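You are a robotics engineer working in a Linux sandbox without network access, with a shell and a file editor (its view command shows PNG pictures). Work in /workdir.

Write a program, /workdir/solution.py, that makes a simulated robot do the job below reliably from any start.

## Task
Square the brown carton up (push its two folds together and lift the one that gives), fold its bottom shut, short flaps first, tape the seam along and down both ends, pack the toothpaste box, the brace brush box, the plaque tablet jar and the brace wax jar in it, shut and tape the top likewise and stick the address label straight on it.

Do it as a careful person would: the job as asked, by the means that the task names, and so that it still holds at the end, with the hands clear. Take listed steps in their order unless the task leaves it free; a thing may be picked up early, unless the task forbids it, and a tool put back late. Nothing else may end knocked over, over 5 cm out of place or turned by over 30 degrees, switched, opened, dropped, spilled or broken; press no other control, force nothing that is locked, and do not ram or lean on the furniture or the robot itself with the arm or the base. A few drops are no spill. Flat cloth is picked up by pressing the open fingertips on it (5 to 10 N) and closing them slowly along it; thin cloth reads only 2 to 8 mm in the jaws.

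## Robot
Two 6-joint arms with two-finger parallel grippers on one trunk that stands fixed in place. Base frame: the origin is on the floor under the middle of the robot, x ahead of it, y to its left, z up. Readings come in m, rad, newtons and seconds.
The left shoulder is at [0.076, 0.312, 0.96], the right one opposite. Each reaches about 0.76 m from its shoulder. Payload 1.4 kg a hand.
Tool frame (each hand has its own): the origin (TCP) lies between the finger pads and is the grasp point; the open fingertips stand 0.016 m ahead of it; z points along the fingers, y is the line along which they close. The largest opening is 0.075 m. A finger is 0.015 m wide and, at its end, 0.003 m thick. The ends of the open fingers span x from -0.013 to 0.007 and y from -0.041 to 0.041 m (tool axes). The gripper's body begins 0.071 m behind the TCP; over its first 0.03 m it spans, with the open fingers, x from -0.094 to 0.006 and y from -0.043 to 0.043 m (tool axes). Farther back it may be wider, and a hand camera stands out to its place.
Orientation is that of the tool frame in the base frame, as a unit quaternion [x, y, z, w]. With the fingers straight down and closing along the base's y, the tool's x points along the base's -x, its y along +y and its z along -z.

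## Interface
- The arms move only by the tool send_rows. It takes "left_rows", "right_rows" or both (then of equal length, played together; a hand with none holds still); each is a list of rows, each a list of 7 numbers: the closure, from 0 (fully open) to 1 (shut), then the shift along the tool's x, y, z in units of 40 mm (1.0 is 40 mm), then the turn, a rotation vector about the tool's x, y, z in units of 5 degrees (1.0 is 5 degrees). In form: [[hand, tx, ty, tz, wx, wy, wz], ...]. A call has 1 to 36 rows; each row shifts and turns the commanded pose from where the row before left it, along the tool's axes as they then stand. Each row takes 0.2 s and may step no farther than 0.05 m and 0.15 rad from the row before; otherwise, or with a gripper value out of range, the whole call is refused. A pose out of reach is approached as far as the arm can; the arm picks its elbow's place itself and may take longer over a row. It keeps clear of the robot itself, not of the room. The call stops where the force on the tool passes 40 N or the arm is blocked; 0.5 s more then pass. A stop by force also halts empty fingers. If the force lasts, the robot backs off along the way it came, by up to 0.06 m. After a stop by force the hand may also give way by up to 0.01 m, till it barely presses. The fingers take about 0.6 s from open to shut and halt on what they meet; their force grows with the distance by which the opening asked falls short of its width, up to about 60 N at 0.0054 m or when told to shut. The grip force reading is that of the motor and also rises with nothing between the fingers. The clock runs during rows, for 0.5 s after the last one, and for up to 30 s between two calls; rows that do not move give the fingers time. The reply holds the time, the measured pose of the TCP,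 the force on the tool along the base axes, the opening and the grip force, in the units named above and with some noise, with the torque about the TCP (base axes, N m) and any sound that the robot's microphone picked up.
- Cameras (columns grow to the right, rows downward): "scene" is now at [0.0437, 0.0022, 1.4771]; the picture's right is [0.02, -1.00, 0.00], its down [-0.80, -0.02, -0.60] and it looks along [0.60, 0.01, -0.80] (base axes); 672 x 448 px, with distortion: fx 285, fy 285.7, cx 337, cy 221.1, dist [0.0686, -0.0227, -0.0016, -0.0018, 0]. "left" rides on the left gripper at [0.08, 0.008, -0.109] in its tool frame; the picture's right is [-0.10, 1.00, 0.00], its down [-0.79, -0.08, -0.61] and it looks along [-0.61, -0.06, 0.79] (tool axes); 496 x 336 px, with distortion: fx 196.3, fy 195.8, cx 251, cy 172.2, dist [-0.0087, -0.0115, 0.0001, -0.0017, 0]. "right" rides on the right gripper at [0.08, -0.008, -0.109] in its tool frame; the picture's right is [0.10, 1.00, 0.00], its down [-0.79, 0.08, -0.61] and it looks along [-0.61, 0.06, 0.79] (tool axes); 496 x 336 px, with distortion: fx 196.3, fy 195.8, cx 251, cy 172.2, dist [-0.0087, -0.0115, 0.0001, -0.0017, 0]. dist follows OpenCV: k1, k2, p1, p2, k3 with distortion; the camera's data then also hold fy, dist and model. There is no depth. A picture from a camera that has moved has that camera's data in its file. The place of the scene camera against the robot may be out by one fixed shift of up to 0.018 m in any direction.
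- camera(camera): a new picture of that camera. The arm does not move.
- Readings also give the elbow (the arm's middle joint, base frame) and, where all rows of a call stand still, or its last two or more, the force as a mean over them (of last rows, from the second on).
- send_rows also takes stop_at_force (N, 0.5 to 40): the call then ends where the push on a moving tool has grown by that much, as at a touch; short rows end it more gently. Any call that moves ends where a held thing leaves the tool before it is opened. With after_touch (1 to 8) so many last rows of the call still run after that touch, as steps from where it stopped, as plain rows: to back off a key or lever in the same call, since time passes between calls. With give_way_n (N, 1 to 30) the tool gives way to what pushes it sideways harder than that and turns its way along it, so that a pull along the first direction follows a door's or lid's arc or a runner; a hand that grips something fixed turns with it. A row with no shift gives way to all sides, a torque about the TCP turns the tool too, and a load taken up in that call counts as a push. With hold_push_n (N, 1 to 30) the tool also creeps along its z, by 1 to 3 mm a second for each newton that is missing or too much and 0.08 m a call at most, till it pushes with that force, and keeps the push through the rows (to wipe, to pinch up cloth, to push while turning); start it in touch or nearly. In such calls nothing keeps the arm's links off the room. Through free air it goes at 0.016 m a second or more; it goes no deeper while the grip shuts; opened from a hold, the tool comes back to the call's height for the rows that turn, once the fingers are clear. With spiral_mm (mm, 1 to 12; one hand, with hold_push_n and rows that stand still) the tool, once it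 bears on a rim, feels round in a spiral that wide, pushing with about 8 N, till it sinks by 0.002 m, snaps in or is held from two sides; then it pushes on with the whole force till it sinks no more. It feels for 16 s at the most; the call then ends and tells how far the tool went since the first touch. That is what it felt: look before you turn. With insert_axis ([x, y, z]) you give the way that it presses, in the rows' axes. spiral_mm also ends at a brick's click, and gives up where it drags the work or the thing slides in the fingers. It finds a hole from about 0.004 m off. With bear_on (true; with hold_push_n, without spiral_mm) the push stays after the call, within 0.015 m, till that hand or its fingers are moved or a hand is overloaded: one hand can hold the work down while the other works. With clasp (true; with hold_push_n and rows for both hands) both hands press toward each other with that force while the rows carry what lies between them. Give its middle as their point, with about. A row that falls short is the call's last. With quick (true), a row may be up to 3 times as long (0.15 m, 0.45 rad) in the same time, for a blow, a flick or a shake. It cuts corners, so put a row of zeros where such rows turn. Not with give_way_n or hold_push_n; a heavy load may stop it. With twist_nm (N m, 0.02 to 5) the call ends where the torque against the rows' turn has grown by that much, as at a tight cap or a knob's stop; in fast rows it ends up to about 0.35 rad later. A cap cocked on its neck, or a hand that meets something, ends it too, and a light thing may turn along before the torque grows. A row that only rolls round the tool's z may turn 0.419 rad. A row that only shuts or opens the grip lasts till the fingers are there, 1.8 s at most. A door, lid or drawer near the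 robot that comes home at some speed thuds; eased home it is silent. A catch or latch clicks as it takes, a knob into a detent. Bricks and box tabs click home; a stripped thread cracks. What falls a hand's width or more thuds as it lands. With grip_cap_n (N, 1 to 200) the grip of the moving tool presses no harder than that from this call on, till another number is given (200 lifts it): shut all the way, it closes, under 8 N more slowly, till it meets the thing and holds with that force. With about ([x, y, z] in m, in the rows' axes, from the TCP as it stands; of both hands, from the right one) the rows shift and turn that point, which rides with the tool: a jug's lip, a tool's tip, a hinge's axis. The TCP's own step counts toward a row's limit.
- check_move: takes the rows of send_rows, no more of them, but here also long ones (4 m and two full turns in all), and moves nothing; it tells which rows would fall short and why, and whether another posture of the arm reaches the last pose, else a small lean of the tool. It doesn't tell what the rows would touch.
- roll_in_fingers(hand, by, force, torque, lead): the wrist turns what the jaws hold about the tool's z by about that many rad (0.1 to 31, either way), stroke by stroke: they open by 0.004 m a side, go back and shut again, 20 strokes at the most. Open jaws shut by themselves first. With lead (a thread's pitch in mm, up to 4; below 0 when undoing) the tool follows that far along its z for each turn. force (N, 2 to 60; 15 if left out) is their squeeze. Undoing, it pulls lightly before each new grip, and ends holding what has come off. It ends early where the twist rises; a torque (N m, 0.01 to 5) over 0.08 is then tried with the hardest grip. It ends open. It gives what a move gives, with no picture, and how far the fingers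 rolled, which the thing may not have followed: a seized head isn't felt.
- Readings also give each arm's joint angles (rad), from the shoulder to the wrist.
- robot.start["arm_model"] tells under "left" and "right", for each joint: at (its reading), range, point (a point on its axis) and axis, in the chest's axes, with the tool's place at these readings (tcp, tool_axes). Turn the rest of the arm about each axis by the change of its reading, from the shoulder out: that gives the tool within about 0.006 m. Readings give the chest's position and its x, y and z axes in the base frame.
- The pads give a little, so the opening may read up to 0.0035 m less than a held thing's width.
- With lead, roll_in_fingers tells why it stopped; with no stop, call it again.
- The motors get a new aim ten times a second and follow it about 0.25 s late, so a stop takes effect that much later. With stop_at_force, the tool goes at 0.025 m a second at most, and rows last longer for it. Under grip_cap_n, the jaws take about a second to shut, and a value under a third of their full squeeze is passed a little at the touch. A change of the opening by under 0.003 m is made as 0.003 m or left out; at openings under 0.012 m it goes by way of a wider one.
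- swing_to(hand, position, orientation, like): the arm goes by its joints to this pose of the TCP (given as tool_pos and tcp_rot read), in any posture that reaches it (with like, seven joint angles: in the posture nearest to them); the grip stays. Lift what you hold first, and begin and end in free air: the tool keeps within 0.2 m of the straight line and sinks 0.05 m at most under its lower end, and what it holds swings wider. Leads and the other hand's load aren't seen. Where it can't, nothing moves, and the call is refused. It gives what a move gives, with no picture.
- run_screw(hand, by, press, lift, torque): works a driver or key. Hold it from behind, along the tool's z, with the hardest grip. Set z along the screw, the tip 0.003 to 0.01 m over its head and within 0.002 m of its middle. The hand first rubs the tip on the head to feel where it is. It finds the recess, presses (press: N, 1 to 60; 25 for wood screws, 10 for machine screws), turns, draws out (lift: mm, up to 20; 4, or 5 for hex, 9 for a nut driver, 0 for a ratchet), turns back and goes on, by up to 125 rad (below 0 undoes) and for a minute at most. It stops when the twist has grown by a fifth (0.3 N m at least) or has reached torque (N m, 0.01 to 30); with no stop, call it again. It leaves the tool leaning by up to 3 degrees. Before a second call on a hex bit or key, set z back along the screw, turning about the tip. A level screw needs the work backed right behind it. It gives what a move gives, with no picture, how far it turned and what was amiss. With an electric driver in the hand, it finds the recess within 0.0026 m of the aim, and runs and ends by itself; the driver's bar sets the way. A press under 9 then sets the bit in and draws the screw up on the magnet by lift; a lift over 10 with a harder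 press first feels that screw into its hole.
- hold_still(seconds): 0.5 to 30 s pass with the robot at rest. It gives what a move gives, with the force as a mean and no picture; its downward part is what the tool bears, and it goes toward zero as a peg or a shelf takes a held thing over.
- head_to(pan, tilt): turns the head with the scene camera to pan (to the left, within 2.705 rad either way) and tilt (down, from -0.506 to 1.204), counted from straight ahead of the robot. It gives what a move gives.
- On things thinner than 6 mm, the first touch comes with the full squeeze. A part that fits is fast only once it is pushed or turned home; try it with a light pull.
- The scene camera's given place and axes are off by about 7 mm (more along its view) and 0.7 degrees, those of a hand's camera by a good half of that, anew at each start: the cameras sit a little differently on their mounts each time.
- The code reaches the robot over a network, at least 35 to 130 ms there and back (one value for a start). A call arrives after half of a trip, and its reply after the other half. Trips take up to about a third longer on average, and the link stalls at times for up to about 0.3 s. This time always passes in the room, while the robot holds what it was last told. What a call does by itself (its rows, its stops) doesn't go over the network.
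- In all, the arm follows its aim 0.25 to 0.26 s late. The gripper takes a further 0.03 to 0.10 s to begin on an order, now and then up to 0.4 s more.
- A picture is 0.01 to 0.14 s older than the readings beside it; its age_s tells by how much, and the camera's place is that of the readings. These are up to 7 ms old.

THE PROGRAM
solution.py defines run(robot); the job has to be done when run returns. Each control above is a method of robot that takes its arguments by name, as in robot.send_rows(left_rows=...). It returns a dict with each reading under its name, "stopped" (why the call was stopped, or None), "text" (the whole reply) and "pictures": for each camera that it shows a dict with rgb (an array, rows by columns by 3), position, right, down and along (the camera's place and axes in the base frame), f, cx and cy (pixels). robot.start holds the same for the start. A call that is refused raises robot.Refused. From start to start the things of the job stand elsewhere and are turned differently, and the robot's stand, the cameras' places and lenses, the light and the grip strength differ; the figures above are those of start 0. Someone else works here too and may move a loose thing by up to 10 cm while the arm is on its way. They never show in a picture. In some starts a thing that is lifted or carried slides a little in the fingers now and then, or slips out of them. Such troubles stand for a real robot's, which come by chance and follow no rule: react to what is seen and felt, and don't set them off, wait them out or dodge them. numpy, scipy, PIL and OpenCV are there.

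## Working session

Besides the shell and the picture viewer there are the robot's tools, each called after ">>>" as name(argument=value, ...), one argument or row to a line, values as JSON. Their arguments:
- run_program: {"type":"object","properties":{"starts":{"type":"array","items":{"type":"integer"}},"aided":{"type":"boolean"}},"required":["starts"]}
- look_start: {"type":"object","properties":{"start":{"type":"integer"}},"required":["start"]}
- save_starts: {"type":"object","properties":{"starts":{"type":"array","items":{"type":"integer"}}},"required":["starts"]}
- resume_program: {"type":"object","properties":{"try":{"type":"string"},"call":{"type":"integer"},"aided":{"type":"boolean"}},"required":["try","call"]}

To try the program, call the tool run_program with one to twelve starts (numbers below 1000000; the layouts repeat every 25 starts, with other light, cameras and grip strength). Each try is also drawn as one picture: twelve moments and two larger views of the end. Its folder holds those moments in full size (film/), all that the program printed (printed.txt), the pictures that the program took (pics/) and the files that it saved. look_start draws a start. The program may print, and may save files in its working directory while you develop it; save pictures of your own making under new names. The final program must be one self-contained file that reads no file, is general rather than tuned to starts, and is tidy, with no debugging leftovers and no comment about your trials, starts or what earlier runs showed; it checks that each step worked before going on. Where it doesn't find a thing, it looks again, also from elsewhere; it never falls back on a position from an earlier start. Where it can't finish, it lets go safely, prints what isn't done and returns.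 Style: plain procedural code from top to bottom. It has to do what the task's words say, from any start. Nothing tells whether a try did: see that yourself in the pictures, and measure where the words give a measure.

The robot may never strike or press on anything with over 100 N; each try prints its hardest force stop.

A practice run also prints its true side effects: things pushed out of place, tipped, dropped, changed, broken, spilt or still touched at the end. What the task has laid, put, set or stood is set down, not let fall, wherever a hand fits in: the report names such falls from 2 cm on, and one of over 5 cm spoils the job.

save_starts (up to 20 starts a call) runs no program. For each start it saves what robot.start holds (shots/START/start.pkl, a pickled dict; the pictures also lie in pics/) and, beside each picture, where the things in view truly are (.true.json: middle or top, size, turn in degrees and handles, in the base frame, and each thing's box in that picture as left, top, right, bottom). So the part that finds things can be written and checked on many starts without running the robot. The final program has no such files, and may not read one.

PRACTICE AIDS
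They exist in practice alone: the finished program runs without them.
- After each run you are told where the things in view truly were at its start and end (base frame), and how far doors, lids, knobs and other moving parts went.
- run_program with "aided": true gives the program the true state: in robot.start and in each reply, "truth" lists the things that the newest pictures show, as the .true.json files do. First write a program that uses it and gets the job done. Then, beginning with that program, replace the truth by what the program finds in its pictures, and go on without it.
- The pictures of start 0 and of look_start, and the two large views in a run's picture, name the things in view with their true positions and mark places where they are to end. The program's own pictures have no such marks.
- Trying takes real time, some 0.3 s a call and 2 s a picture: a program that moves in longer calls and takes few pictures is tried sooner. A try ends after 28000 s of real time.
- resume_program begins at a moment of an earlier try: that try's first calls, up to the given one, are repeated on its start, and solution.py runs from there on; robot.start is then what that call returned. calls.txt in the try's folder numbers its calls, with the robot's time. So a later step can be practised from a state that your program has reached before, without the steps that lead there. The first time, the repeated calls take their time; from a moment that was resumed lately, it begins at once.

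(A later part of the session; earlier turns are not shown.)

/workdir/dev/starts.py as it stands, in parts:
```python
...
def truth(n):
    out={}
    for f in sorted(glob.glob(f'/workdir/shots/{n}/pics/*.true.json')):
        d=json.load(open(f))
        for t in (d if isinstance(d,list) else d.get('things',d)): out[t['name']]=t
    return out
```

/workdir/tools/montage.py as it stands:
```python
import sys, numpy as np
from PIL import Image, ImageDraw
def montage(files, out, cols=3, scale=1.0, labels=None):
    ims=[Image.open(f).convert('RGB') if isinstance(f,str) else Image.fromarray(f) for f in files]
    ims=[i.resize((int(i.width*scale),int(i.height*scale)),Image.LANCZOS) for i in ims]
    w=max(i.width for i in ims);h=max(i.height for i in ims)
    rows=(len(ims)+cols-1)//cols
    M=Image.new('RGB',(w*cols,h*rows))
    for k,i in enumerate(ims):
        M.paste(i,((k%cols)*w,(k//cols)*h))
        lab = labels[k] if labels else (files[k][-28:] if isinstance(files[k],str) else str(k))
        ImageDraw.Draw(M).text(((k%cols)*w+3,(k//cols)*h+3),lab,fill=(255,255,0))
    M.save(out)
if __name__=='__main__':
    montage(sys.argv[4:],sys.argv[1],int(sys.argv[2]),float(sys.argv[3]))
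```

```bash
cd /workdir && cat dev/lib0.py && cat dev/e1.py
```

```text
import json, time, pickle
import numpy as np, cv2
from scipy.spatial.transform import Rotation as Rot

SIDES = ("left", "right")
class S: pass
def unit(v):
    v = np.asarray(v, float); return v / np.linalg.norm(v)
def rot(axis, deg): return Rot.from_rotvec(unit(axis) * np.radians(deg)).as_matrix()
def rz(d): return rot([0,0,1], d)
def frame(z, y):
    z = unit(z); y = np.asarray(y, float); y = unit(y - z * (y @ z))
    return np.column_stack([np.cross(y, z), y, z])
def frame_zx(z, x):
    z = unit(z); x = np.asarray(x, float); x = unit(x - z * (x @ z))
    return np.column_stack([x, np.cross(z, x), z])
DOWN = frame([0,0,-1],[0,1,0])
def V(*a): return np.array(a, float)
def meas(side):
    return np.array(S.last[side + "_tool_pos"]), Rot.from_quat(S.last[side + "_tcp_rot"]).as_matrix()
def force(side): return np.array(S.last[side + "_contact_force"])
class Counted:
    def __init__(s, r): s._r = r; s.Refused = r.Refused; s.start = r.start
    def __getattr__(s, k):
        f = getattr(s._r, k)
        def g(**kw):
            S.n += 1
            return f(**kw)
        return g
def checkpoint(name):
    d = {k: v for k, v in vars(S).items() if k not in ("robot",) and not k.startswith("__")}
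    d["last"] = {k: v for k, v in d["last"].items() if k != "pictures"}
    pickle.dump(d, open(f"ck_{name}_{S.n}.pkl", "wb")); print("CHECKPOINT", name, S.n)
def restore(blob):
    import base64, zlib
    for k, v in pickle.loads(zlib.decompress(base64.b64decode(blob))).items():
        if k != "last": setattr(S, k, v)
def begin(robot):
    S.robot = Counted(robot); S.last = robot.start; S.n = 0; S.truth = {}
    S.cmd = {s: meas(s) for s in SIDES}
    S.grip = {s: 0.0 if S.last[s+"_gripper_width"] > 0.07 else 1.0 for s in SIDES}
    S.log = []
    S.model = robot.start.get("arm_model")
    note(robot.start)
    np.set_printoptions(precision=3, suppress=True, linewidth=200)
    if globals().get("BLOB"): restore(BLOB)
def note(r):
    S.last = {**S.last, **r}
    tr = r.get("truth")
    if tr:
        if isinstance(tr, dict): tr = tr.get("things", [])
        for t in tr: S.truth[t["name"]] = t
    return r
def rows_for(side, path):
    p, R = S.cmd[side]; rows = []
    for q, Q, g in path:
        rows.append([float(g), *(R.T @ (q - p) / 0.04), *(Rot.from_matrix(R.T @ Q).as_rotvec() / np.radians(5))])
        p, R = q, Q
    return [[float(x) for x in r] for r in rows]
def steps_needed(a, b, dp, dr):
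    return int(np.ceil(max(np.linalg.norm(b[0] - a[0]) / dp, np.linalg.norm(Rot.from_matrix(a[1].T @ b[1]).as_rotvec()) / dr, 1e-6)))
def between(a, b, f):
    return a[0] + f * (b[0] - a[0]), a[1] @ Rot.from_rotvec(f * Rot.from_matrix(a[1].T @ b[1]).as_rotvec()).as_matrix()
def go(left=None, right=None, dp=0.04, dr=0.14, wait=0, **kw):
    """left/right: list of (p, R, grip) way points (None keeps the value)."""
    ways = {s: w if isinstance(w, list) else [w] for s, w in (("left", left), ("right", right)) if w is not None}
    n = max(len(w) for w in ways.values())
    paths = {s: [] for s in ways}; cur = {s: (*S.cmd[s], S.grip[s]) for s in ways}
    for i in range(n):
        nxt = {}
        for s, w in ways.items():
            t = tuple(w[min(i, len(w) - 1)]) + (None,) * 2
            nxt[s] = tuple(cur[s][k] if t[k] is None else t[k] for k in range(3))
        m = max(steps_needed(cur[s], nxt[s], dp, dr) for s in ways)
        for s in ways:
            for k in range(1, m + 1):
                paths[s].append((*between(cur[s], nxt[s], k / m), nxt[s][2]))
        cur = nxt
    for s in ways: paths[s] += [paths[s][-1]] * wait
    N = len(paths[s])
    for i in range(0, N, 36):
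        args = {s + "_rows": rows_for(s, paths[s][i:i + 36]) for s in ways}
        r = note(S.robot.send_rows(**args, **kw))
        for s in ways:
            e = paths[s][min(i + 36, N) - 1]; S.cmd[s] = e[:2]; S.grip[s] = e[2]
        if not r["stopped"] and "out of reach" not in r["text"]:
            for s in ways: S.log.append((s, S.cmd[s], r[s+"_joint angles"], r[s+"_contact_force"], r[s+"_wrist_torque"], meas(s)))
        if "out of reach" in r["text"]:
            txt(r); S.misses = getattr(S, "misses", 0) + 1
            if S.misses > 2: raise SystemExit("too many out of reach")
            for s in ways:
                if s + " hand out of reach" in r["text"]: S.cmd[s] = meas(s)
        if r["stopped"]:
            print("STOPPED", r["stopped"]); txt(r)
            for s in ways: S.cmd[s] = meas(s)
            break
    return r
def show(tag="", sides=SIDES):
    out = f"[{S.n}] {tag}"
    for s in ([sides] if isinstance(sides, str) else sides):
        p, R = meas(s); e = Rot.from_matrix(R @ S.cmd[s][1].T).as_rotvec(degrees=True)
        out += f" | {s[0]} p={np.round(p,3)} e={np.round((p-S.cmd[s][0])*1000).astype(int)} r={np.round(e,1)} F={np.round(force(s),1)} w={S.last[s+'_gripper_width']:.4f}"
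    print(out)
def pic(cam, name=None):
    r = note(S.robot.camera(camera=cam)); P = r["pictures"][cam]
    if name:
        pickle.dump({k: v for k, v in r.items()}, open(name + ".pkl", "wb"))
    return P
def look_at(cam_pos, target, side, up):
    """tool pose whose camera at cam_pos looks at target; 'up' ~ tool y."""
    al = unit(V(*target) - V(*cam_pos)); C = frame(al, up)
    s = 1 if side == "left" else -1
    Ct = frame([-0.61, -0.06 * s, 0.79], [-0.10 * s, 1, 0])
    R = C @ Ct.T
    return V(*cam_pos) - R @ V(0.08, 0.008 * s, -0.109), R

def txt(r):
    print("   TXT:", " / ".join(l for l in r["text"].split("\n") if not l.startswith(("left_","right_","chest","head","t:","left joints","right joints"))))
def peek(cam_pos, target, side, up):
    """target straight along tool z from the camera (clear of the fingers)."""
    s = 1 if side == "left" else -1
    R = frame(V(*target) - V(*cam_pos), up)
    return V(*cam_pos) - R @ V(0.08, 0.008 * s, -0.109), R

def carton_truth(tag=""):
    tr = {t["name"][13:]: t for t in S.last.get("truth", []) if t["name"].startswith("brown carton")}
    out = " ".join(f"{''.join(w[0] for w in k.split()).upper()}={t['now']:.0f}" for k, t in sorted(tr.items()) if "now" in t and abs(t["now"]) >= 1.5 and k != "back wall")
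    for k in ("",):
        if k in tr: out += f" | {k} {tr[k].get('centre', tr[k].get('top'))} yaw {tr[k].get('yaw')} tilt {tr[k].get('tilt')}"
    print(f"[{S.n}]", tag, out)
def lean(azim, tilt, roll=0):
    """fingers down, leaning so they point 'tilt' deg towards azimuth; roll about own z."""
    return rz(azim) @ rot([0,1,0], -tilt) @ DOWN @ rz(roll)
def tip(p, R, d=0.016):
    return V(*p) - R[:, 2] * d, R

JOINTS = [0, 1, 3, 4, 5, 6]
STIFF = V(80, 80, 80, 10, 10, 10)
CHEST = V(0, 0, 0.96)
def spin(a, t):
    K = np.array([[0, -a[2], a[1]], [a[2], 0, -a[0]], [-a[1], a[0], 0]])
    return np.eye(3) + np.sin(t) * K + (1 - np.cos(t)) * K @ K
def fk(side, q):
    m = S.model[side]; R = np.eye(3); t = np.zeros(3); pts = []; axs = []
    for k, i in enumerate(JOINTS):
        P = np.array(m["point"][i]); A = unit(m["axis"][i])
        pts.append(R @ P + t + CHEST); axs.append(R @ A)
        Ri = spin(A, q[k] - m["at"][i]); t = t + R @ (P - Ri @ P); R = R @ Ri
    return R @ np.array(m["tcp"]) + t + CHEST, R @ np.array(m["tool_axes"]).T, np.array(pts), np.array(axs)
def limits(side): return np.array([S.model[side]["range"][i] for i in JOINTS])
def ik(side, p, R, q=None):
    L = limits(side); q = V(0, 0.4, 1.6, 0.8, 1.57, 0) if q is None else q.copy()
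    for _ in range(60):
        a, Q, pts, axs = fk(side, q)
        e = np.r_[p - a, 0.2 * Rot.from_matrix(R @ Q.T).as_rotvec()]
        if np.linalg.norm(e) < 1e-4: break
        J = np.vstack([np.cross(axs, a - pts).T, 0.2 * axs.T])
        d = J.T @ np.linalg.solve(J @ J.T + 1e-4 * np.eye(6), e)
        q = np.clip(q + d * min(1, 0.4 / np.abs(d).max()), L[:, 0], L[:, 1])
    return q, np.linalg.norm(e)
def loaded(side, p, R, *loads):
    """commanded pose at which the tool stands at (p, R) and exerts the forces (F, point)."""
    q, _ = ik(side, p, R); a, Q, pts, axs = fk(side, q)
    tau = sum(np.cross(axs, at - pts) @ F for F, at in loads)
    b, B, _, _ = fk(side, q + tau / STIFF)
    return p + b - a, Rot.from_matrix(B @ Q.T @ R).as_matrix()
def press(side, pt, R, F):
    return loaded(side, *tip(pt, R), (V(*F), V(*pt)))
def tipat(s):
    p, R = meas(s); return p + R[:, 2] * 0.016
def run(robot):
    begin(robot); S.log=[]
    t = S.truth["brown carton"]; c = V(*t["centre"]); c[2]=0.74; G = rz(t["yaw"]+90)
    W = lambda *v: c + G @ V(*v)
    loc=lambda s: G.T@(tipat(s)-c)
    mm=lambda s: np.round(loc(s)*1000).astype(int)
    def tr(tag): pic("scene"); carton_truth(f"{tag} L{mm('left')} R{mm('right')} {np.round(force('left'))}{np.round(force('right'))}")
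    RL = G@lean(-80,40,-90); RR = G@lean(0,5,-90); yf=-0.125
    go(left=[tip(W(0.035,-0.02,0.2),RL)+(1,),tip(W(0.035,-0.02,0.035),RL)], right=[tip(W(-0.14,yf,0.2),RR)+(1,),tip(W(-0.14,yf,0.03),RR)])
    go(left=press("left",W(0.035,-0.02,0.012),RL,(0,0,-18)), right=tip(W(-0.14,yf,-0.006),RR),dp=0.005)
    z=loc("right")[2]-0.001
    def flap(ph,F,below):
        a=np.radians(ph); u=V(-np.cos(a),0,np.sin(a))
        return press("right",W(*(V(-0.0505-0.004,yf,z)+0.07*u-V(0,0,below))),RR,G@(-u*F))
    go(right=flap(0,5,0),dp=0.005); tr("touch")
    go(right=[flap(10,5,0),flap(20,4,0),flap(35,3,0)],dp=0.006); tr("35")
    go(right=[flap(50,2,0.003),flap(70,1,0.01),flap(90,0,0.018),flap(102,0,0.02)],dp=0.008); tr("102")
    go(right=[tip(W(-0.10,yf,0.06),RR),tip(W(-0.10,yf,0.12),RR)],dp=0.03); tr("rest")
    checkpoint("a")
    RR=G@lean(0,0,-90); yg=-0.14; xg=-0.052
    go(right=[tip(W(-0.06,yg,0.12),RR)+(0,),tip(W(-0.06,yg,0.05),RR),tip(W(xg,yg,0.035),RR)],dp=0.02)
    go(right=(None,None,1),wait=5,grip_cap_n=25); tr("grip")
    RL = G@lean(-90,28,-90); x=-0.035
    go(left=[tip(W(0.035,-0.0,0.06),S.cmd["left"][1]),tip(W(x,0.115,0.06),RL),tip(W(x,0.115,0.025),RL)],dp=0.03)
    go(left=press("left",W(x,0.115,0.003),RL,(0,0,-15)),dp=0.005)
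    def arc(th,F,N=0,dy=0.012):
        a=np.radians(th); d=V(0,dy+0.14*(1-np.cos(a)),0.14*np.sin(a)-0.005)
        return loaded("right",*tip(W(*(V(xg,yg,0.035)+d)),RR),(G@V(0,F,-N),W(xg,yg,0.02)+G@d))
    go(right=[arc(2,3),arc(10,6),arc(20,6)],dp=0.006); tr("20")
    go(right=[arc(a,f) for a,f in ((32,4),(45,3),(58,2.5),(70,2))]+[arc(82,2,6)],dp=0.012); tr("82")
    go(left=[tip(W(x,0.125,0.03),RL),tip(W(x,0.25,0.15),RL)],dp=0.02); tr("off")
    checkpoint("b")
    go(right=[arc(a,2,6) for a in (95,105,115)],dp=0.012); tr("115")
    go(right=[arc(a,0,2) for a in (105,90)],dp=0.012); tr("90")
    go(right=(None,None,0.6),wait=3); tr("open")
```

```bash
cd /workdir && cat dev/kin.py dev/geom.py dev/starts.py tools/mk.py tools/last.py; ls runs shots
```

```text
import numpy as np, pickle
from scipy.spatial.transform import Rotation as Rot
M=pickle.load(open('/workdir/shots/0/start.pkl','rb'))['arm_model']
CH=np.array([0,0,0.96]); IDX=[0,1,3,4,5,6]
def rv(a,t):
    a=np.asarray(a,float);a=a/np.linalg.norm(a);K=np.array([[0,-a[2],a[1]],[a[2],0,-a[0]],[-a[1],a[0],0]])
    return np.eye(3)+np.sin(t)*K+(1-np.cos(t))*K@K
def fk(side,q,full=False):
    m=M[side];R=np.eye(3);t=np.zeros(3);pts=[];axs=[]
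    for k,i in enumerate(IDX):
        P=np.array(m['point'][i]);A=np.array(m['axis'][i])
        pts.append(R@P+t+CH);axs.append(R@A)
        Ri=rv(A,q[k]-m['at'][i]);t=t+R@(P-Ri@P);R=R@Ri
    p=R@np.array(m['tcp'])+t+CH;Q=R@np.array(m['tool_axes']).T
    return (p,Q,np.array(pts),np.array(axs)) if full else (p,Q)
def lim(side): return np.array([M[side]['range'][i] for i in IDX])
def q0(side): return np.array([M[side]['at'][i] for i in IDX])
def ik(side,p,R,q=None,it=60):
    L=lim(side);q=(q0(side) if q is None else q).copy()
    for _ in range(it):
        a,Q,pts,axs=fk(side,q,True)
        e=np.r_[p-a,0.2*Rot.from_matrix(R@Q.T).as_rotvec()]
        if np.linalg.norm(e)<1e-4:break
        J=np.vstack([np.cross(axs,a-pts).T,0.2*axs.T])
        d=J.T@np.linalg.solve(J@J.T+1e-4*np.eye(6),e)
        d*=min(1,0.4/np.abs(d).max())
        q=np.clip(q+d,L[:,0],L[:,1])
    return q,np.linalg.norm(e)
def margin(side,q):
    L=lim(side);return np.minimum(q-L[:,0],L[:,1]-q)
if __name__=='__main__':
    np.set_printoptions(precision=4,suppress=True)
    for s in('left','right'):
        p,Q,pts,axs=fk(s,np.array([0,0,np.pi/2,0,np.pi/2,0]),True);print(p,Q,pts,axs,sep='\n')
import numpy as np, cv2
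from scipy.spatial.transform import Rotation as Rot
def project(P, X):
    X=np.atleast_2d(X); C=np.array([P["right"],P["down"],P["along"]])
    q=(X-P["position"])@C.T; x,y=q[:,0]/q[:,2],q[:,1]/q[:,2]
    k1,k2,p1,p2,k3=P["dist"]; r=x*x+y*y; s=1+k1*r+k2*r*r+k3*r**3
    return np.c_[P["cx"]+P["f"]*(x*s+2*p1*x*y+p2*(r+2*x*x)),P["cy"]+P["fy"]*(y*s+p1*(r+2*y*y)+2*p2*x*y)]
def rect(z,x0,x1,y0,y1): return [(x0,y0,z),(x1,y0,z),(x1,y1,z),(x0,y1,z)]
def ring(z,cx,r,n=10): return [(cx+r*np.cos(a),r*np.sin(a),z) for a in np.linspace(0,2*np.pi,n,endpoint=False)]
def hand_parts(w,side):
    """list of lofts (lists of rings) in tool frame"""
    parts=[]
    for s in (1,-1):
        parts.append([rect(z,x0,x1,s*(w/2),s*(w/2+t)) for z,x0,x1,t in [(0.016,-0.008,0.005,0.003),(-0.005,-0.02,0.006,0.007),(-0.03,-0.04,0.006,0.017),(-0.05,-0.065,0.006,0.025),(-0.058,-0.088,0.006,0.026),(-0.072,-0.088,0.006,0.026)]])
    parts.append([rect(z,-0.094,0.006,-0.046,0.046) for z in (-0.066,-0.09)])
    parts.append([ring(z,-0.044,0.03) for z in (-0.09,-0.13,-0.17,-0.2)])
    s=1 if side=="left" else -1
    parts.append([rect(z,0.075,0.105,0.008*s-0.013,0.008*s+0.013) for z in (-0.102,-0.135)])
    parts.append([[(x,0.008*s*f+a,-0.125+b) for a,b in((-.004,-.004),(.004,-.004),(.004,.004),(-.004,.004))] for x,f in((-0.015,0),(0.08,1))])
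    return [np.array(p) for p in parts]
def edges(parts):
    E=[]
    for L in parts:
        for r in L: E+=[(r[i],r[(i+1)%len(r)]) for i in range(len(r))]
        for a,b in zip(L[:-1],L[1:]): E+=list(zip(a,b))
    return np.array(E)
import json,glob,numpy as np
def truth(n):
    out={}
    for f in sorted(glob.glob(f'/workdir/shots/{n}/pics/*.true.json')):
        d=json.load(open(f))
        for t in (d if isinstance(d,list) else d.get('things',d)): out[t['name']]=t
    return out
import sys,glob,base64,zlib,os
# mk.py exp.py [run ckname]
os.chdir('/workdir')
src=open('dev/lib0.py').read()+'\n'
import pickle
src+='MODEL = %r\n'%pickle.load(open('shots/0/start.pkl','rb'))['arm_model']
if len(sys.argv)>2:
    f=glob.glob(f'runs/{int(sys.argv[2]):03d}_*/**/ck_{sys.argv[3]}_*.pkl',recursive=True)[0]
    src+='BLOB = %r\n'%base64.b64encode(zlib.compress(open(f,'rb').read()))
    print('resume',os.path.dirname(f),f.split('_')[-1][:-4])
open('solution.py','w').write(src+open(sys.argv[1]).read())
import sys,glob,os
sys.path.insert(0,'/workdir/tools')
from montage import montage
import argparse
ap=argparse.ArgumentParser();ap.add_argument('-r',default=None);ap.add_argument('-c',type=int,default=3);ap.add_argument('-s',type=float,default=1.0)
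ap.add_argument('-k',default='');ap.add_argument('-a',type=int,default=0);ap.add_argument('-b',type=int,default=999);ap.add_argument('--crop',default=None);ap.add_argument('--film',action='store_true');ap.add_argument('-o',default='/workdir/tmp/m.png')
ap.add_argument('-i',default=None)
a=ap.parse_args()
runs=sorted(glob.glob('/workdir/runs/*'),key=lambda p:int(os.path.basename(p).split('_')[0]))
run=runs[-1] if a.r is None else [r for r in runs if int(os.path.basename(r).split('_')[0])==int(a.r)][0]
fs=sorted(glob.glob(run+('/film/*' if a.film else '/pics/*')+a.k+'*.png'),key=lambda p:int(os.path.basename(p).split('_')[0]))
if not a.film: fs=[f for f in fs if not os.path.basename(f).startswith('000')]
fs=fs[a.a:a.b]
if a.i: fs=[fs[int(i)] for i in a.i.split(',')]
from PIL import Image;import numpy as np
ims=[]
for f in fs:
    im=Image.open(f).convert('RGB')
    if a.crop and ('scene' in f or a.film or a.k): im=im.crop(tuple(map(int,a.crop.split(','))))
    ims.append(np.array(im))
montage(ims,a.o,a.c,a.s,[os.path.basename(f)[:-4] for f in fs]);print(run,len(fs))
runs:
002_start1
003_start6
004_start6
005_start6
006_start6
007_start1
008_start1
009_start1
010_start1
011_start1
012_start1
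013_start1
014_start1
015_start1
016_start1
017_start1
018_start1
019_start1
020_start1
021_start1
022_start1

shots:
0
1
10
11
12
13
14
15
16
17
18
19
2
3
4
5
6
7
8
9
```

View /workdir/start0/pics/000_scene.png

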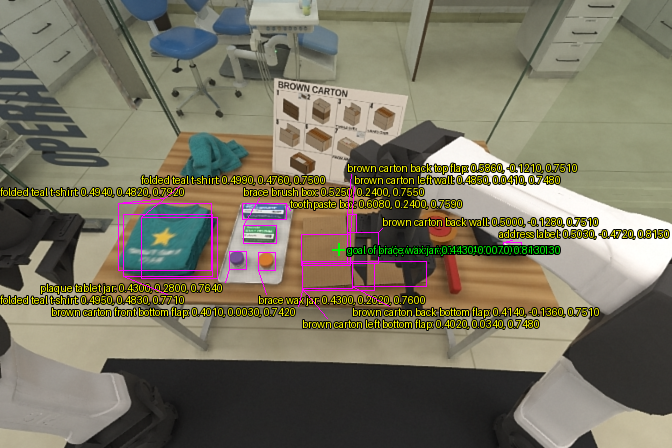

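```bash
cd /workdir && cat runs/022_start1/printed.txt | tail -40; python3 -c "
import sys; sys.path.insert(0,'dev')
from starts import truth
import json
for k,v in truth(1).items(): print(json.dumps(v))
"; ls runs/022_start1 runs/022_start1/*/
```

```text
[4] touch L[ 29 -14  16] R[-122 -126    3] [-2.  1. 21.][-4. -1. -1.] LW=2 |  [0.455, 0.009, 0.742] yaw -89.0 tilt 0
[6] 35 L[ 29 -15  16] R[-100 -119   40] [-0.  1. 21.][1. 0. 0.] LW=2 |  [0.455, 0.009, 0.742] yaw -89.0 tilt 0
[8] 102 L[ 29 -15  16] R[ -39 -125   51] [-0.  1. 21.][-2. -1.  0.] LW=2 |  [0.455, 0.009, 0.742] yaw -89.0 tilt 0
[10] rest L[ 29 -15  16] R[-100 -127  118] [-1.  0. 22.][-0. -0. -1.] LW=2 |  [0.455, 0.009, 0.742] yaw -89.0 tilt 0
CHECKPOINT a 10
[13] grip L[ 29 -15  16] R[ -51 -140   37] [-0.  2. 21.][-1. -1.  0.] LW=2 |  [0.455, 0.009, 0.742] yaw -89.0 tilt 0
[17] 20 L[-41 124   1] R[-42 -81  78] [-2.  1. 16.][-2. -2. -1.] LW=2 |  [0.448, 0.019, 0.742] yaw -86.0 tilt 0
[19] 82 L[-41 124   1] R[-47  13 150] [ 0.  0. 15.][-3. -2. -1.] LW=2 |  [0.448, 0.019, 0.742] yaw -86.0 tilt 0
[21] off L[-37 250 148] R[-46  13 151] [-2. -0. -1.][-2. -1.  0.] LW=2 |  [0.448, 0.019, 0.742] yaw -86.0 tilt 0
CHECKPOINT b 21
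   TXT: right hand out of reach, approached as far as the arm can: row 1 (row 1: joint 4 at its end (1 is at the shoulder); short by 0.008 m and 0.0 rad)
[23] 115 L[-37 250 148] R[-45  17 150] [-1. -1. -0.][-1. -2. -0.] LW=2 |  [0.448, 0.019, 0.742] yaw -86.0 tilt 0
   TXT: right hand out of reach, approached as far as the arm can: row 1 (row 1: joint 4 at its end (1 is at the shoulder); short by 0.01 m and 0.035 rad)
[25] 90 L[-37 250 148] R[-46  18 150] [-0. -0. -0.][-1. -1. -1.] LW=2 |  [0.448, 0.019, 0.742] yaw -86.0 tilt 0
[27] open L[-37 250 148] R[-46  18 151] [ 0.  0. -1.][ 0. -1. -1.] LW=2 |  [0.448, 0.019, 0.742] yaw -86.0 tilt 0
{"name": "brown carton", "centre": [0.454, 0.01, 0.742], "size": [0.2, 0.101, 0.004], "yaw": -90.0, "tilt": 0, "foot_top_z": [0.74, 0.743]}
{"name": "toothpaste box", "centre": [0.559, 0.249, 0.759], "size": [0.125, 0.036, 0.03], "yaw": -91.0, "tilt": 0, "foot_top_z": [0.744, 0.774], "box": [210, 127, 259, 145]}
{"name": "brown carton inside", "top": [0.409, 0.01, 0.813], "size": [0.188, 0.128], "yaw": -90.0}
{"name": "brace brush box", "centre": [0.476, 0.251, 0.755], "size": [0.09, 0.045, 0.022], "yaw": -91.0, "tilt": 0, "foot_top_z": [0.744, 0.766], "box": [216, 151, 252, 171]}
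{"name": "plaque tablet jar", "centre": [0.382, 0.292, 0.764], "size": [0.038, 0.038, 0.04], "yaw": -91.0, "tilt": 0, "foot_top_z": [0.744, 0.784], "box": [205, 181, 225, 200]}
{"name": "brace wax jar", "centre": [0.381, 0.214, 0.76], "size": [0.042, 0.042, 0.032], "yaw": -91.0, "tilt": 0, "foot_top_z": [0.744, 0.776], "box": [236, 181, 255, 199]}
{"name": "address label", "centre": [0.452, -0.475, 0.815], "size": [0.066, 0.102, 0.0], "yaw": -99.0, "tilt": 0, "foot_top_z": [0.814, 0.816], "box": [485, 122, 517, 156]}
{"name": "folded teal t-shirt", "centre": [0.449, 0.476, 0.75], "size": [0.189, 0.229, 0.021], "yaw": -91.0, "tilt": 0, "foot_top_z": [0.738, 0.762], "box": [128, 147, 191, 215]}
{"name": "label feeder", "centre": [0.483, -0.479, 0.777], "size": [0.12, 0.118, 0.075], "yaw": -99.0, "tilt": 0, "foot_top_z": [0.74, 0.815], "box": [463, 110, 526, 162]}
{"name": "red tape gun", "centre": [0.463, -0.299, 0.769], "size": [0.307, 0.125, 0.058], "yaw": 2.0, "tilt": 0, "foot_top_z": [0.74, 0.798], "handles": [[0.37, -0.32, 0.769]], "box": [401, 98, 454, 201]}
{"name": "brown carton back bottom flap", "centre": [0.368, -0.13, 0.751], "handles": [[0.34, -0.162, 0.751]], "moves": "turns", "axis": [0.0, -1.0, 0.0], "pivot": [0.403, -0.13, 0.751], "now": 0.0, "shut_open": [90.0, 0.0], "box": [336, 174, 409, 202]}
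{"name": "white goods tray", "centre": [0.461, 0.251, 0.745], "size": [0.17, 0.28, 0.011], "yaw": -91.0, "tilt": 0, "foot_top_z": [0.74, 0.751], "box": [198, 125, 268, 215]}
{"name": "brown carton back wall", "centre": [0.454, -0.13, 0.751], "moves": "turns", "axis": [-1.0, 0.0, 0.0], "pivot": [0.454, -0.23, 0.749], "now": 178.0, "shut_open": [90.0, 0.0], "box": [332, 143, 407, 180]}
runs/022_start1:
calls.txt
ck_a_10.pkl
ck_b_21.pkl
film
film.png
pics
printed.txt
solution.py

runs/022_start1/film/:
00_0s.png
01_10s.png
02_16s.png
03_19s.png
04_20s.png
05_28s.png
06_35s.png
07_43s.png
08_46s.png
09_47s.png
10_50s.png
11_50s.png

runs/022_start1/pics/:
000_left.json
000_left.png
000_right.json
000_right.png
000_scene.json
000_scene.png
005_scene.json
005_scene.png
007_scene.json
007_scene.png
009_scene.json
009_scene.png
011_scene.json
011_scene.png
015_scene.json
015_scene.png
020_scene.json
020_scene.png
022_scene.json
022_scene.png
024_scene.json
024_scene.png
026_scene.json
026_scene.png
028_scene.json
028_scene.png
030_scene.json
030_scene.png
```

```bash
cd /workdir && for r in 2 3 4 5 6 7; do ls runs/00${r}_*/pics/*.png | wc -l; done; cat runs/006_start6/solution.py | sed -n '/^def run/,$p'; python3 tools/last.py -r 6 -c 4 -s 0.7
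```

```text
3
10
11
6
4
7
def run(robot):
    begin(robot); show("start")
    tip = V(0.36,0.0,0.83)
    go(left=[(V(0.38,0.107,0.92),None,0)])
    for c,t,up in [(tip+V(-0.01,-0.01,0.17),tip+V(-0.01,-0.05,0),[-1,0,0]),(tip+V(-0.01,-0.04,0.17),tip+V(-0.01,-0.07,0),[-1,0,0]),(tip+V(0.04,0.0,0.15),tip+V(0,-0.04,0),[-1,0,0])]:
        p,Rl = peek(c,t,"left",up)
        r=go(left=[(p+V(0,0,0.02),Rl,0),(p,Rl,0)]); show("l"); txt(r); pic("left")
    print(S.truth["red tape gun"])
/workdir/runs/006_start6 4
```

View /workdir/tmp/m.png

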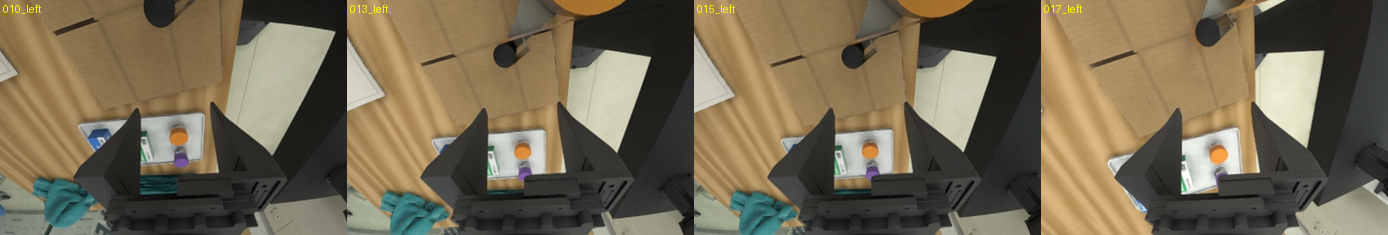

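```bash
cd /workdir && python3 tools/last.py -r 3 -c 4 -s 0.8 -o tmp/m3.png; python3 tools/last.py -r 4 -c 4 -s 0.8 -o tmp/m4.png; cat runs/004_start6/solution.py | sed -n '/^def run/,$p'; cat runs/004_start6/printed.txt | cut -c1-400
```

```text
/workdir/runs/003_start6 7
/workdir/runs/004_start6 8
def run(robot):
    begin(robot); show("start")
    t = S.truth["red tape gun"]; g = V(*t["centre"]); G = rz(t["yaw"])
    h = g + G @ V(-0.07,-0.018,0)
    R = G @ rot([0,1,0],-20) @ DOWN
    go(right=[(h+V(0,0,0.1), R, 0.2)]); show("a"); pic("right")
    r=go(right=[(h+V(0,0,-0.003), R, 0.2)],dp=0.02); show("b"); pic("right")
    r=go(right=[(None,None,1)],wait=3); show("c"); txt(r); pic("right")
    r=go(right=[(h+V(0,0,0.12), R, 1)],dp=0.02); show("d"); txt(r); pic("right"); pic("scene"); print(S.truth["red tape gun"])
    r=robot.hold_still(seconds=1); note(r); show("still"); txt(r)
    # gun pointing left, plate down, in front of the head
    R2 = rz(70) @ R
    r=go(right=[(V(0.36,-0.2,1.0), R2, 1)]); show("e"); txt(r); pic("scene"); print(S.truth["red tape gun"])
    tip = V(0.36,-0.2,1.0)+rz(70)@G@V(0.21,0,0)
    print(tip)
    for c,up in [(tip+V(-0.1,0.2,0.12),[1,0.5,0]),(tip+V(-0.16,0.17,0.0),[0.7,0.7,0])]:
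        p,Rl = look_at(c,tip+V(0,0,-0.03),"left",up)
        r=go(left=(p,Rl,0)); show("l"); txt(r); pic("left")
[0.0] start | l p=[0.309 0.247 1.007] e=[0 0 0] r=[0. 0. 0.] F=[0.4 0.4 0.5] w=0.0750 | r p=[ 0.291 -0.413  1.004] e=[0 0 0] r=[0. 0. 0.] F=[-0.7 -0.1  0.4] w=0.0750
[1.8] a | l p=[0.309 0.247 1.007] e=[0 0 0] r=[0. 0. 0.] F=[0.2 0.4 0.4] w=0.0750 | r p=[ 0.404 -0.303  0.871] e=[-1  0  2] r=[-0.1 -0.1 -0.2] F=[-1.2 -0.7 -0.3] w=0.0600
[3.8] b | l p=[0.309 0.247 1.007] e=[0 0 0] r=[0. 0. 0.] F=[ 0.2 -0.4 -0.2] w=0.0750 | r p=[ 0.405 -0.303  0.768] e=[1 0 2] r=[ 0.  -0.1 -0. ] F=[-0.4  0.2  0. ] w=0.0600
[5.6] c | l p=[0.309 0.247 1.007] e=[0 0 0] r=[0. 0. 0.] F=[1.2 0.4 0.5] w=0.0750 | r p=[ 0.405 -0.303  0.768] e=[1 0 2] r=[ 0.1 -0.2 -0. ] F=[-1.4 -0.4  1.6] w=0.0218
   TXT: right joints allow a turn about the tool's z of: [2.269, -2.094]
[7.8] d | l p=[0.309 0.247 1.007] e=[0 0 0] r=[0. 0. 0.] F=[ 0.8 -0.5  0.3] w=0.0750 | r p=[ 0.385 -0.304  0.875] e=[-19  -2 -14] r=[-0.2  5.  -0.3] F=[-1.3  0.4 -5.4] w=0.0218
   TXT: right joints allow a turn about the tool's z of: [2.269, -2.094]
{'name': 'red tape gun', 'centre': [0.451, -0.282, 0.868], 'size': [0.307, 0.125, 0.058], 'yaw': 4.0, 'tilt': 6, 'foot_top_z': [0.824, 0.912], 'handles': [[0.359, -0.306, 0.877]]}
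[9.8] still | l p=[0.309 0.247 1.007] e=[0 0 0] r=[0. 0. 0.] F=[-0.3  1.1 -0.5] w=0.0750 | r p=[ 0.384 -0.304  0.875] e=[-20  -1 -14] r=[-0.3  5.2 -0.2] F=[ 0.1  0.1 -3.3] w=0.0218
   TXT: 
[12.3] e | l p=[0.309 0.247 1.007] e=[0 0 0] r=[0. 0. 0.] F=[ 0.  -0.9 -0.3] w=0.0750 | r p=[ 0.353 -0.209  0.99 ] e=[ -7  -9 -10] r=[-2.8  2.  -0.6] F=[ 0.4 -0.5 -4. ] w=0.0218
   TXT: right joints allow a turn about the tool's z of: [3.142, -1.047]
{'name': 'red tape gun', 'centre': [0.356, -0.14, 0.985], 'size': [0.307, 0.125, 0.058], 'yaw': 73.0, 'tilt': 4, 'foot_top_z': [0.944, 1.027], 'handles': [[0.346, -0.234, 0.992]]}
[0.41788384 0.00186496 1.        ]
[14.7] l | l p=[0.367 0.104 1.042] e=[-1  2  0] r=[ 0.2 -0.1  0.7] F=[-0.8  1.5 -1.6] w=0.0750 | r p=[ 0.353 -0.21   0.99 ] e=[ -7  -9 -10] r=[-2.8  2.  -0.7] F=[ 0.2  0.  -4.3] w=0.0218
   TXT: left joints allow a turn about the tool's z of: [1.571, -2.618]
[16.2] l | l p=[0.351 0.074 0.98 ] e=[1 0 1] r=[ 0.2 -0.  -0. ] F=[ 2.4 -0.4  0.3] w=0.0750 | r p=[ 0.353 -0.209  0.99 ] e=[ -7  -9 -10] r=[-2.8  2.  -0.6] F=[ 0.2  0.6 -3.4] w=0.0218
   TXT: left joints allow a turn about the tool's z of: [2.094, -2.094]
```

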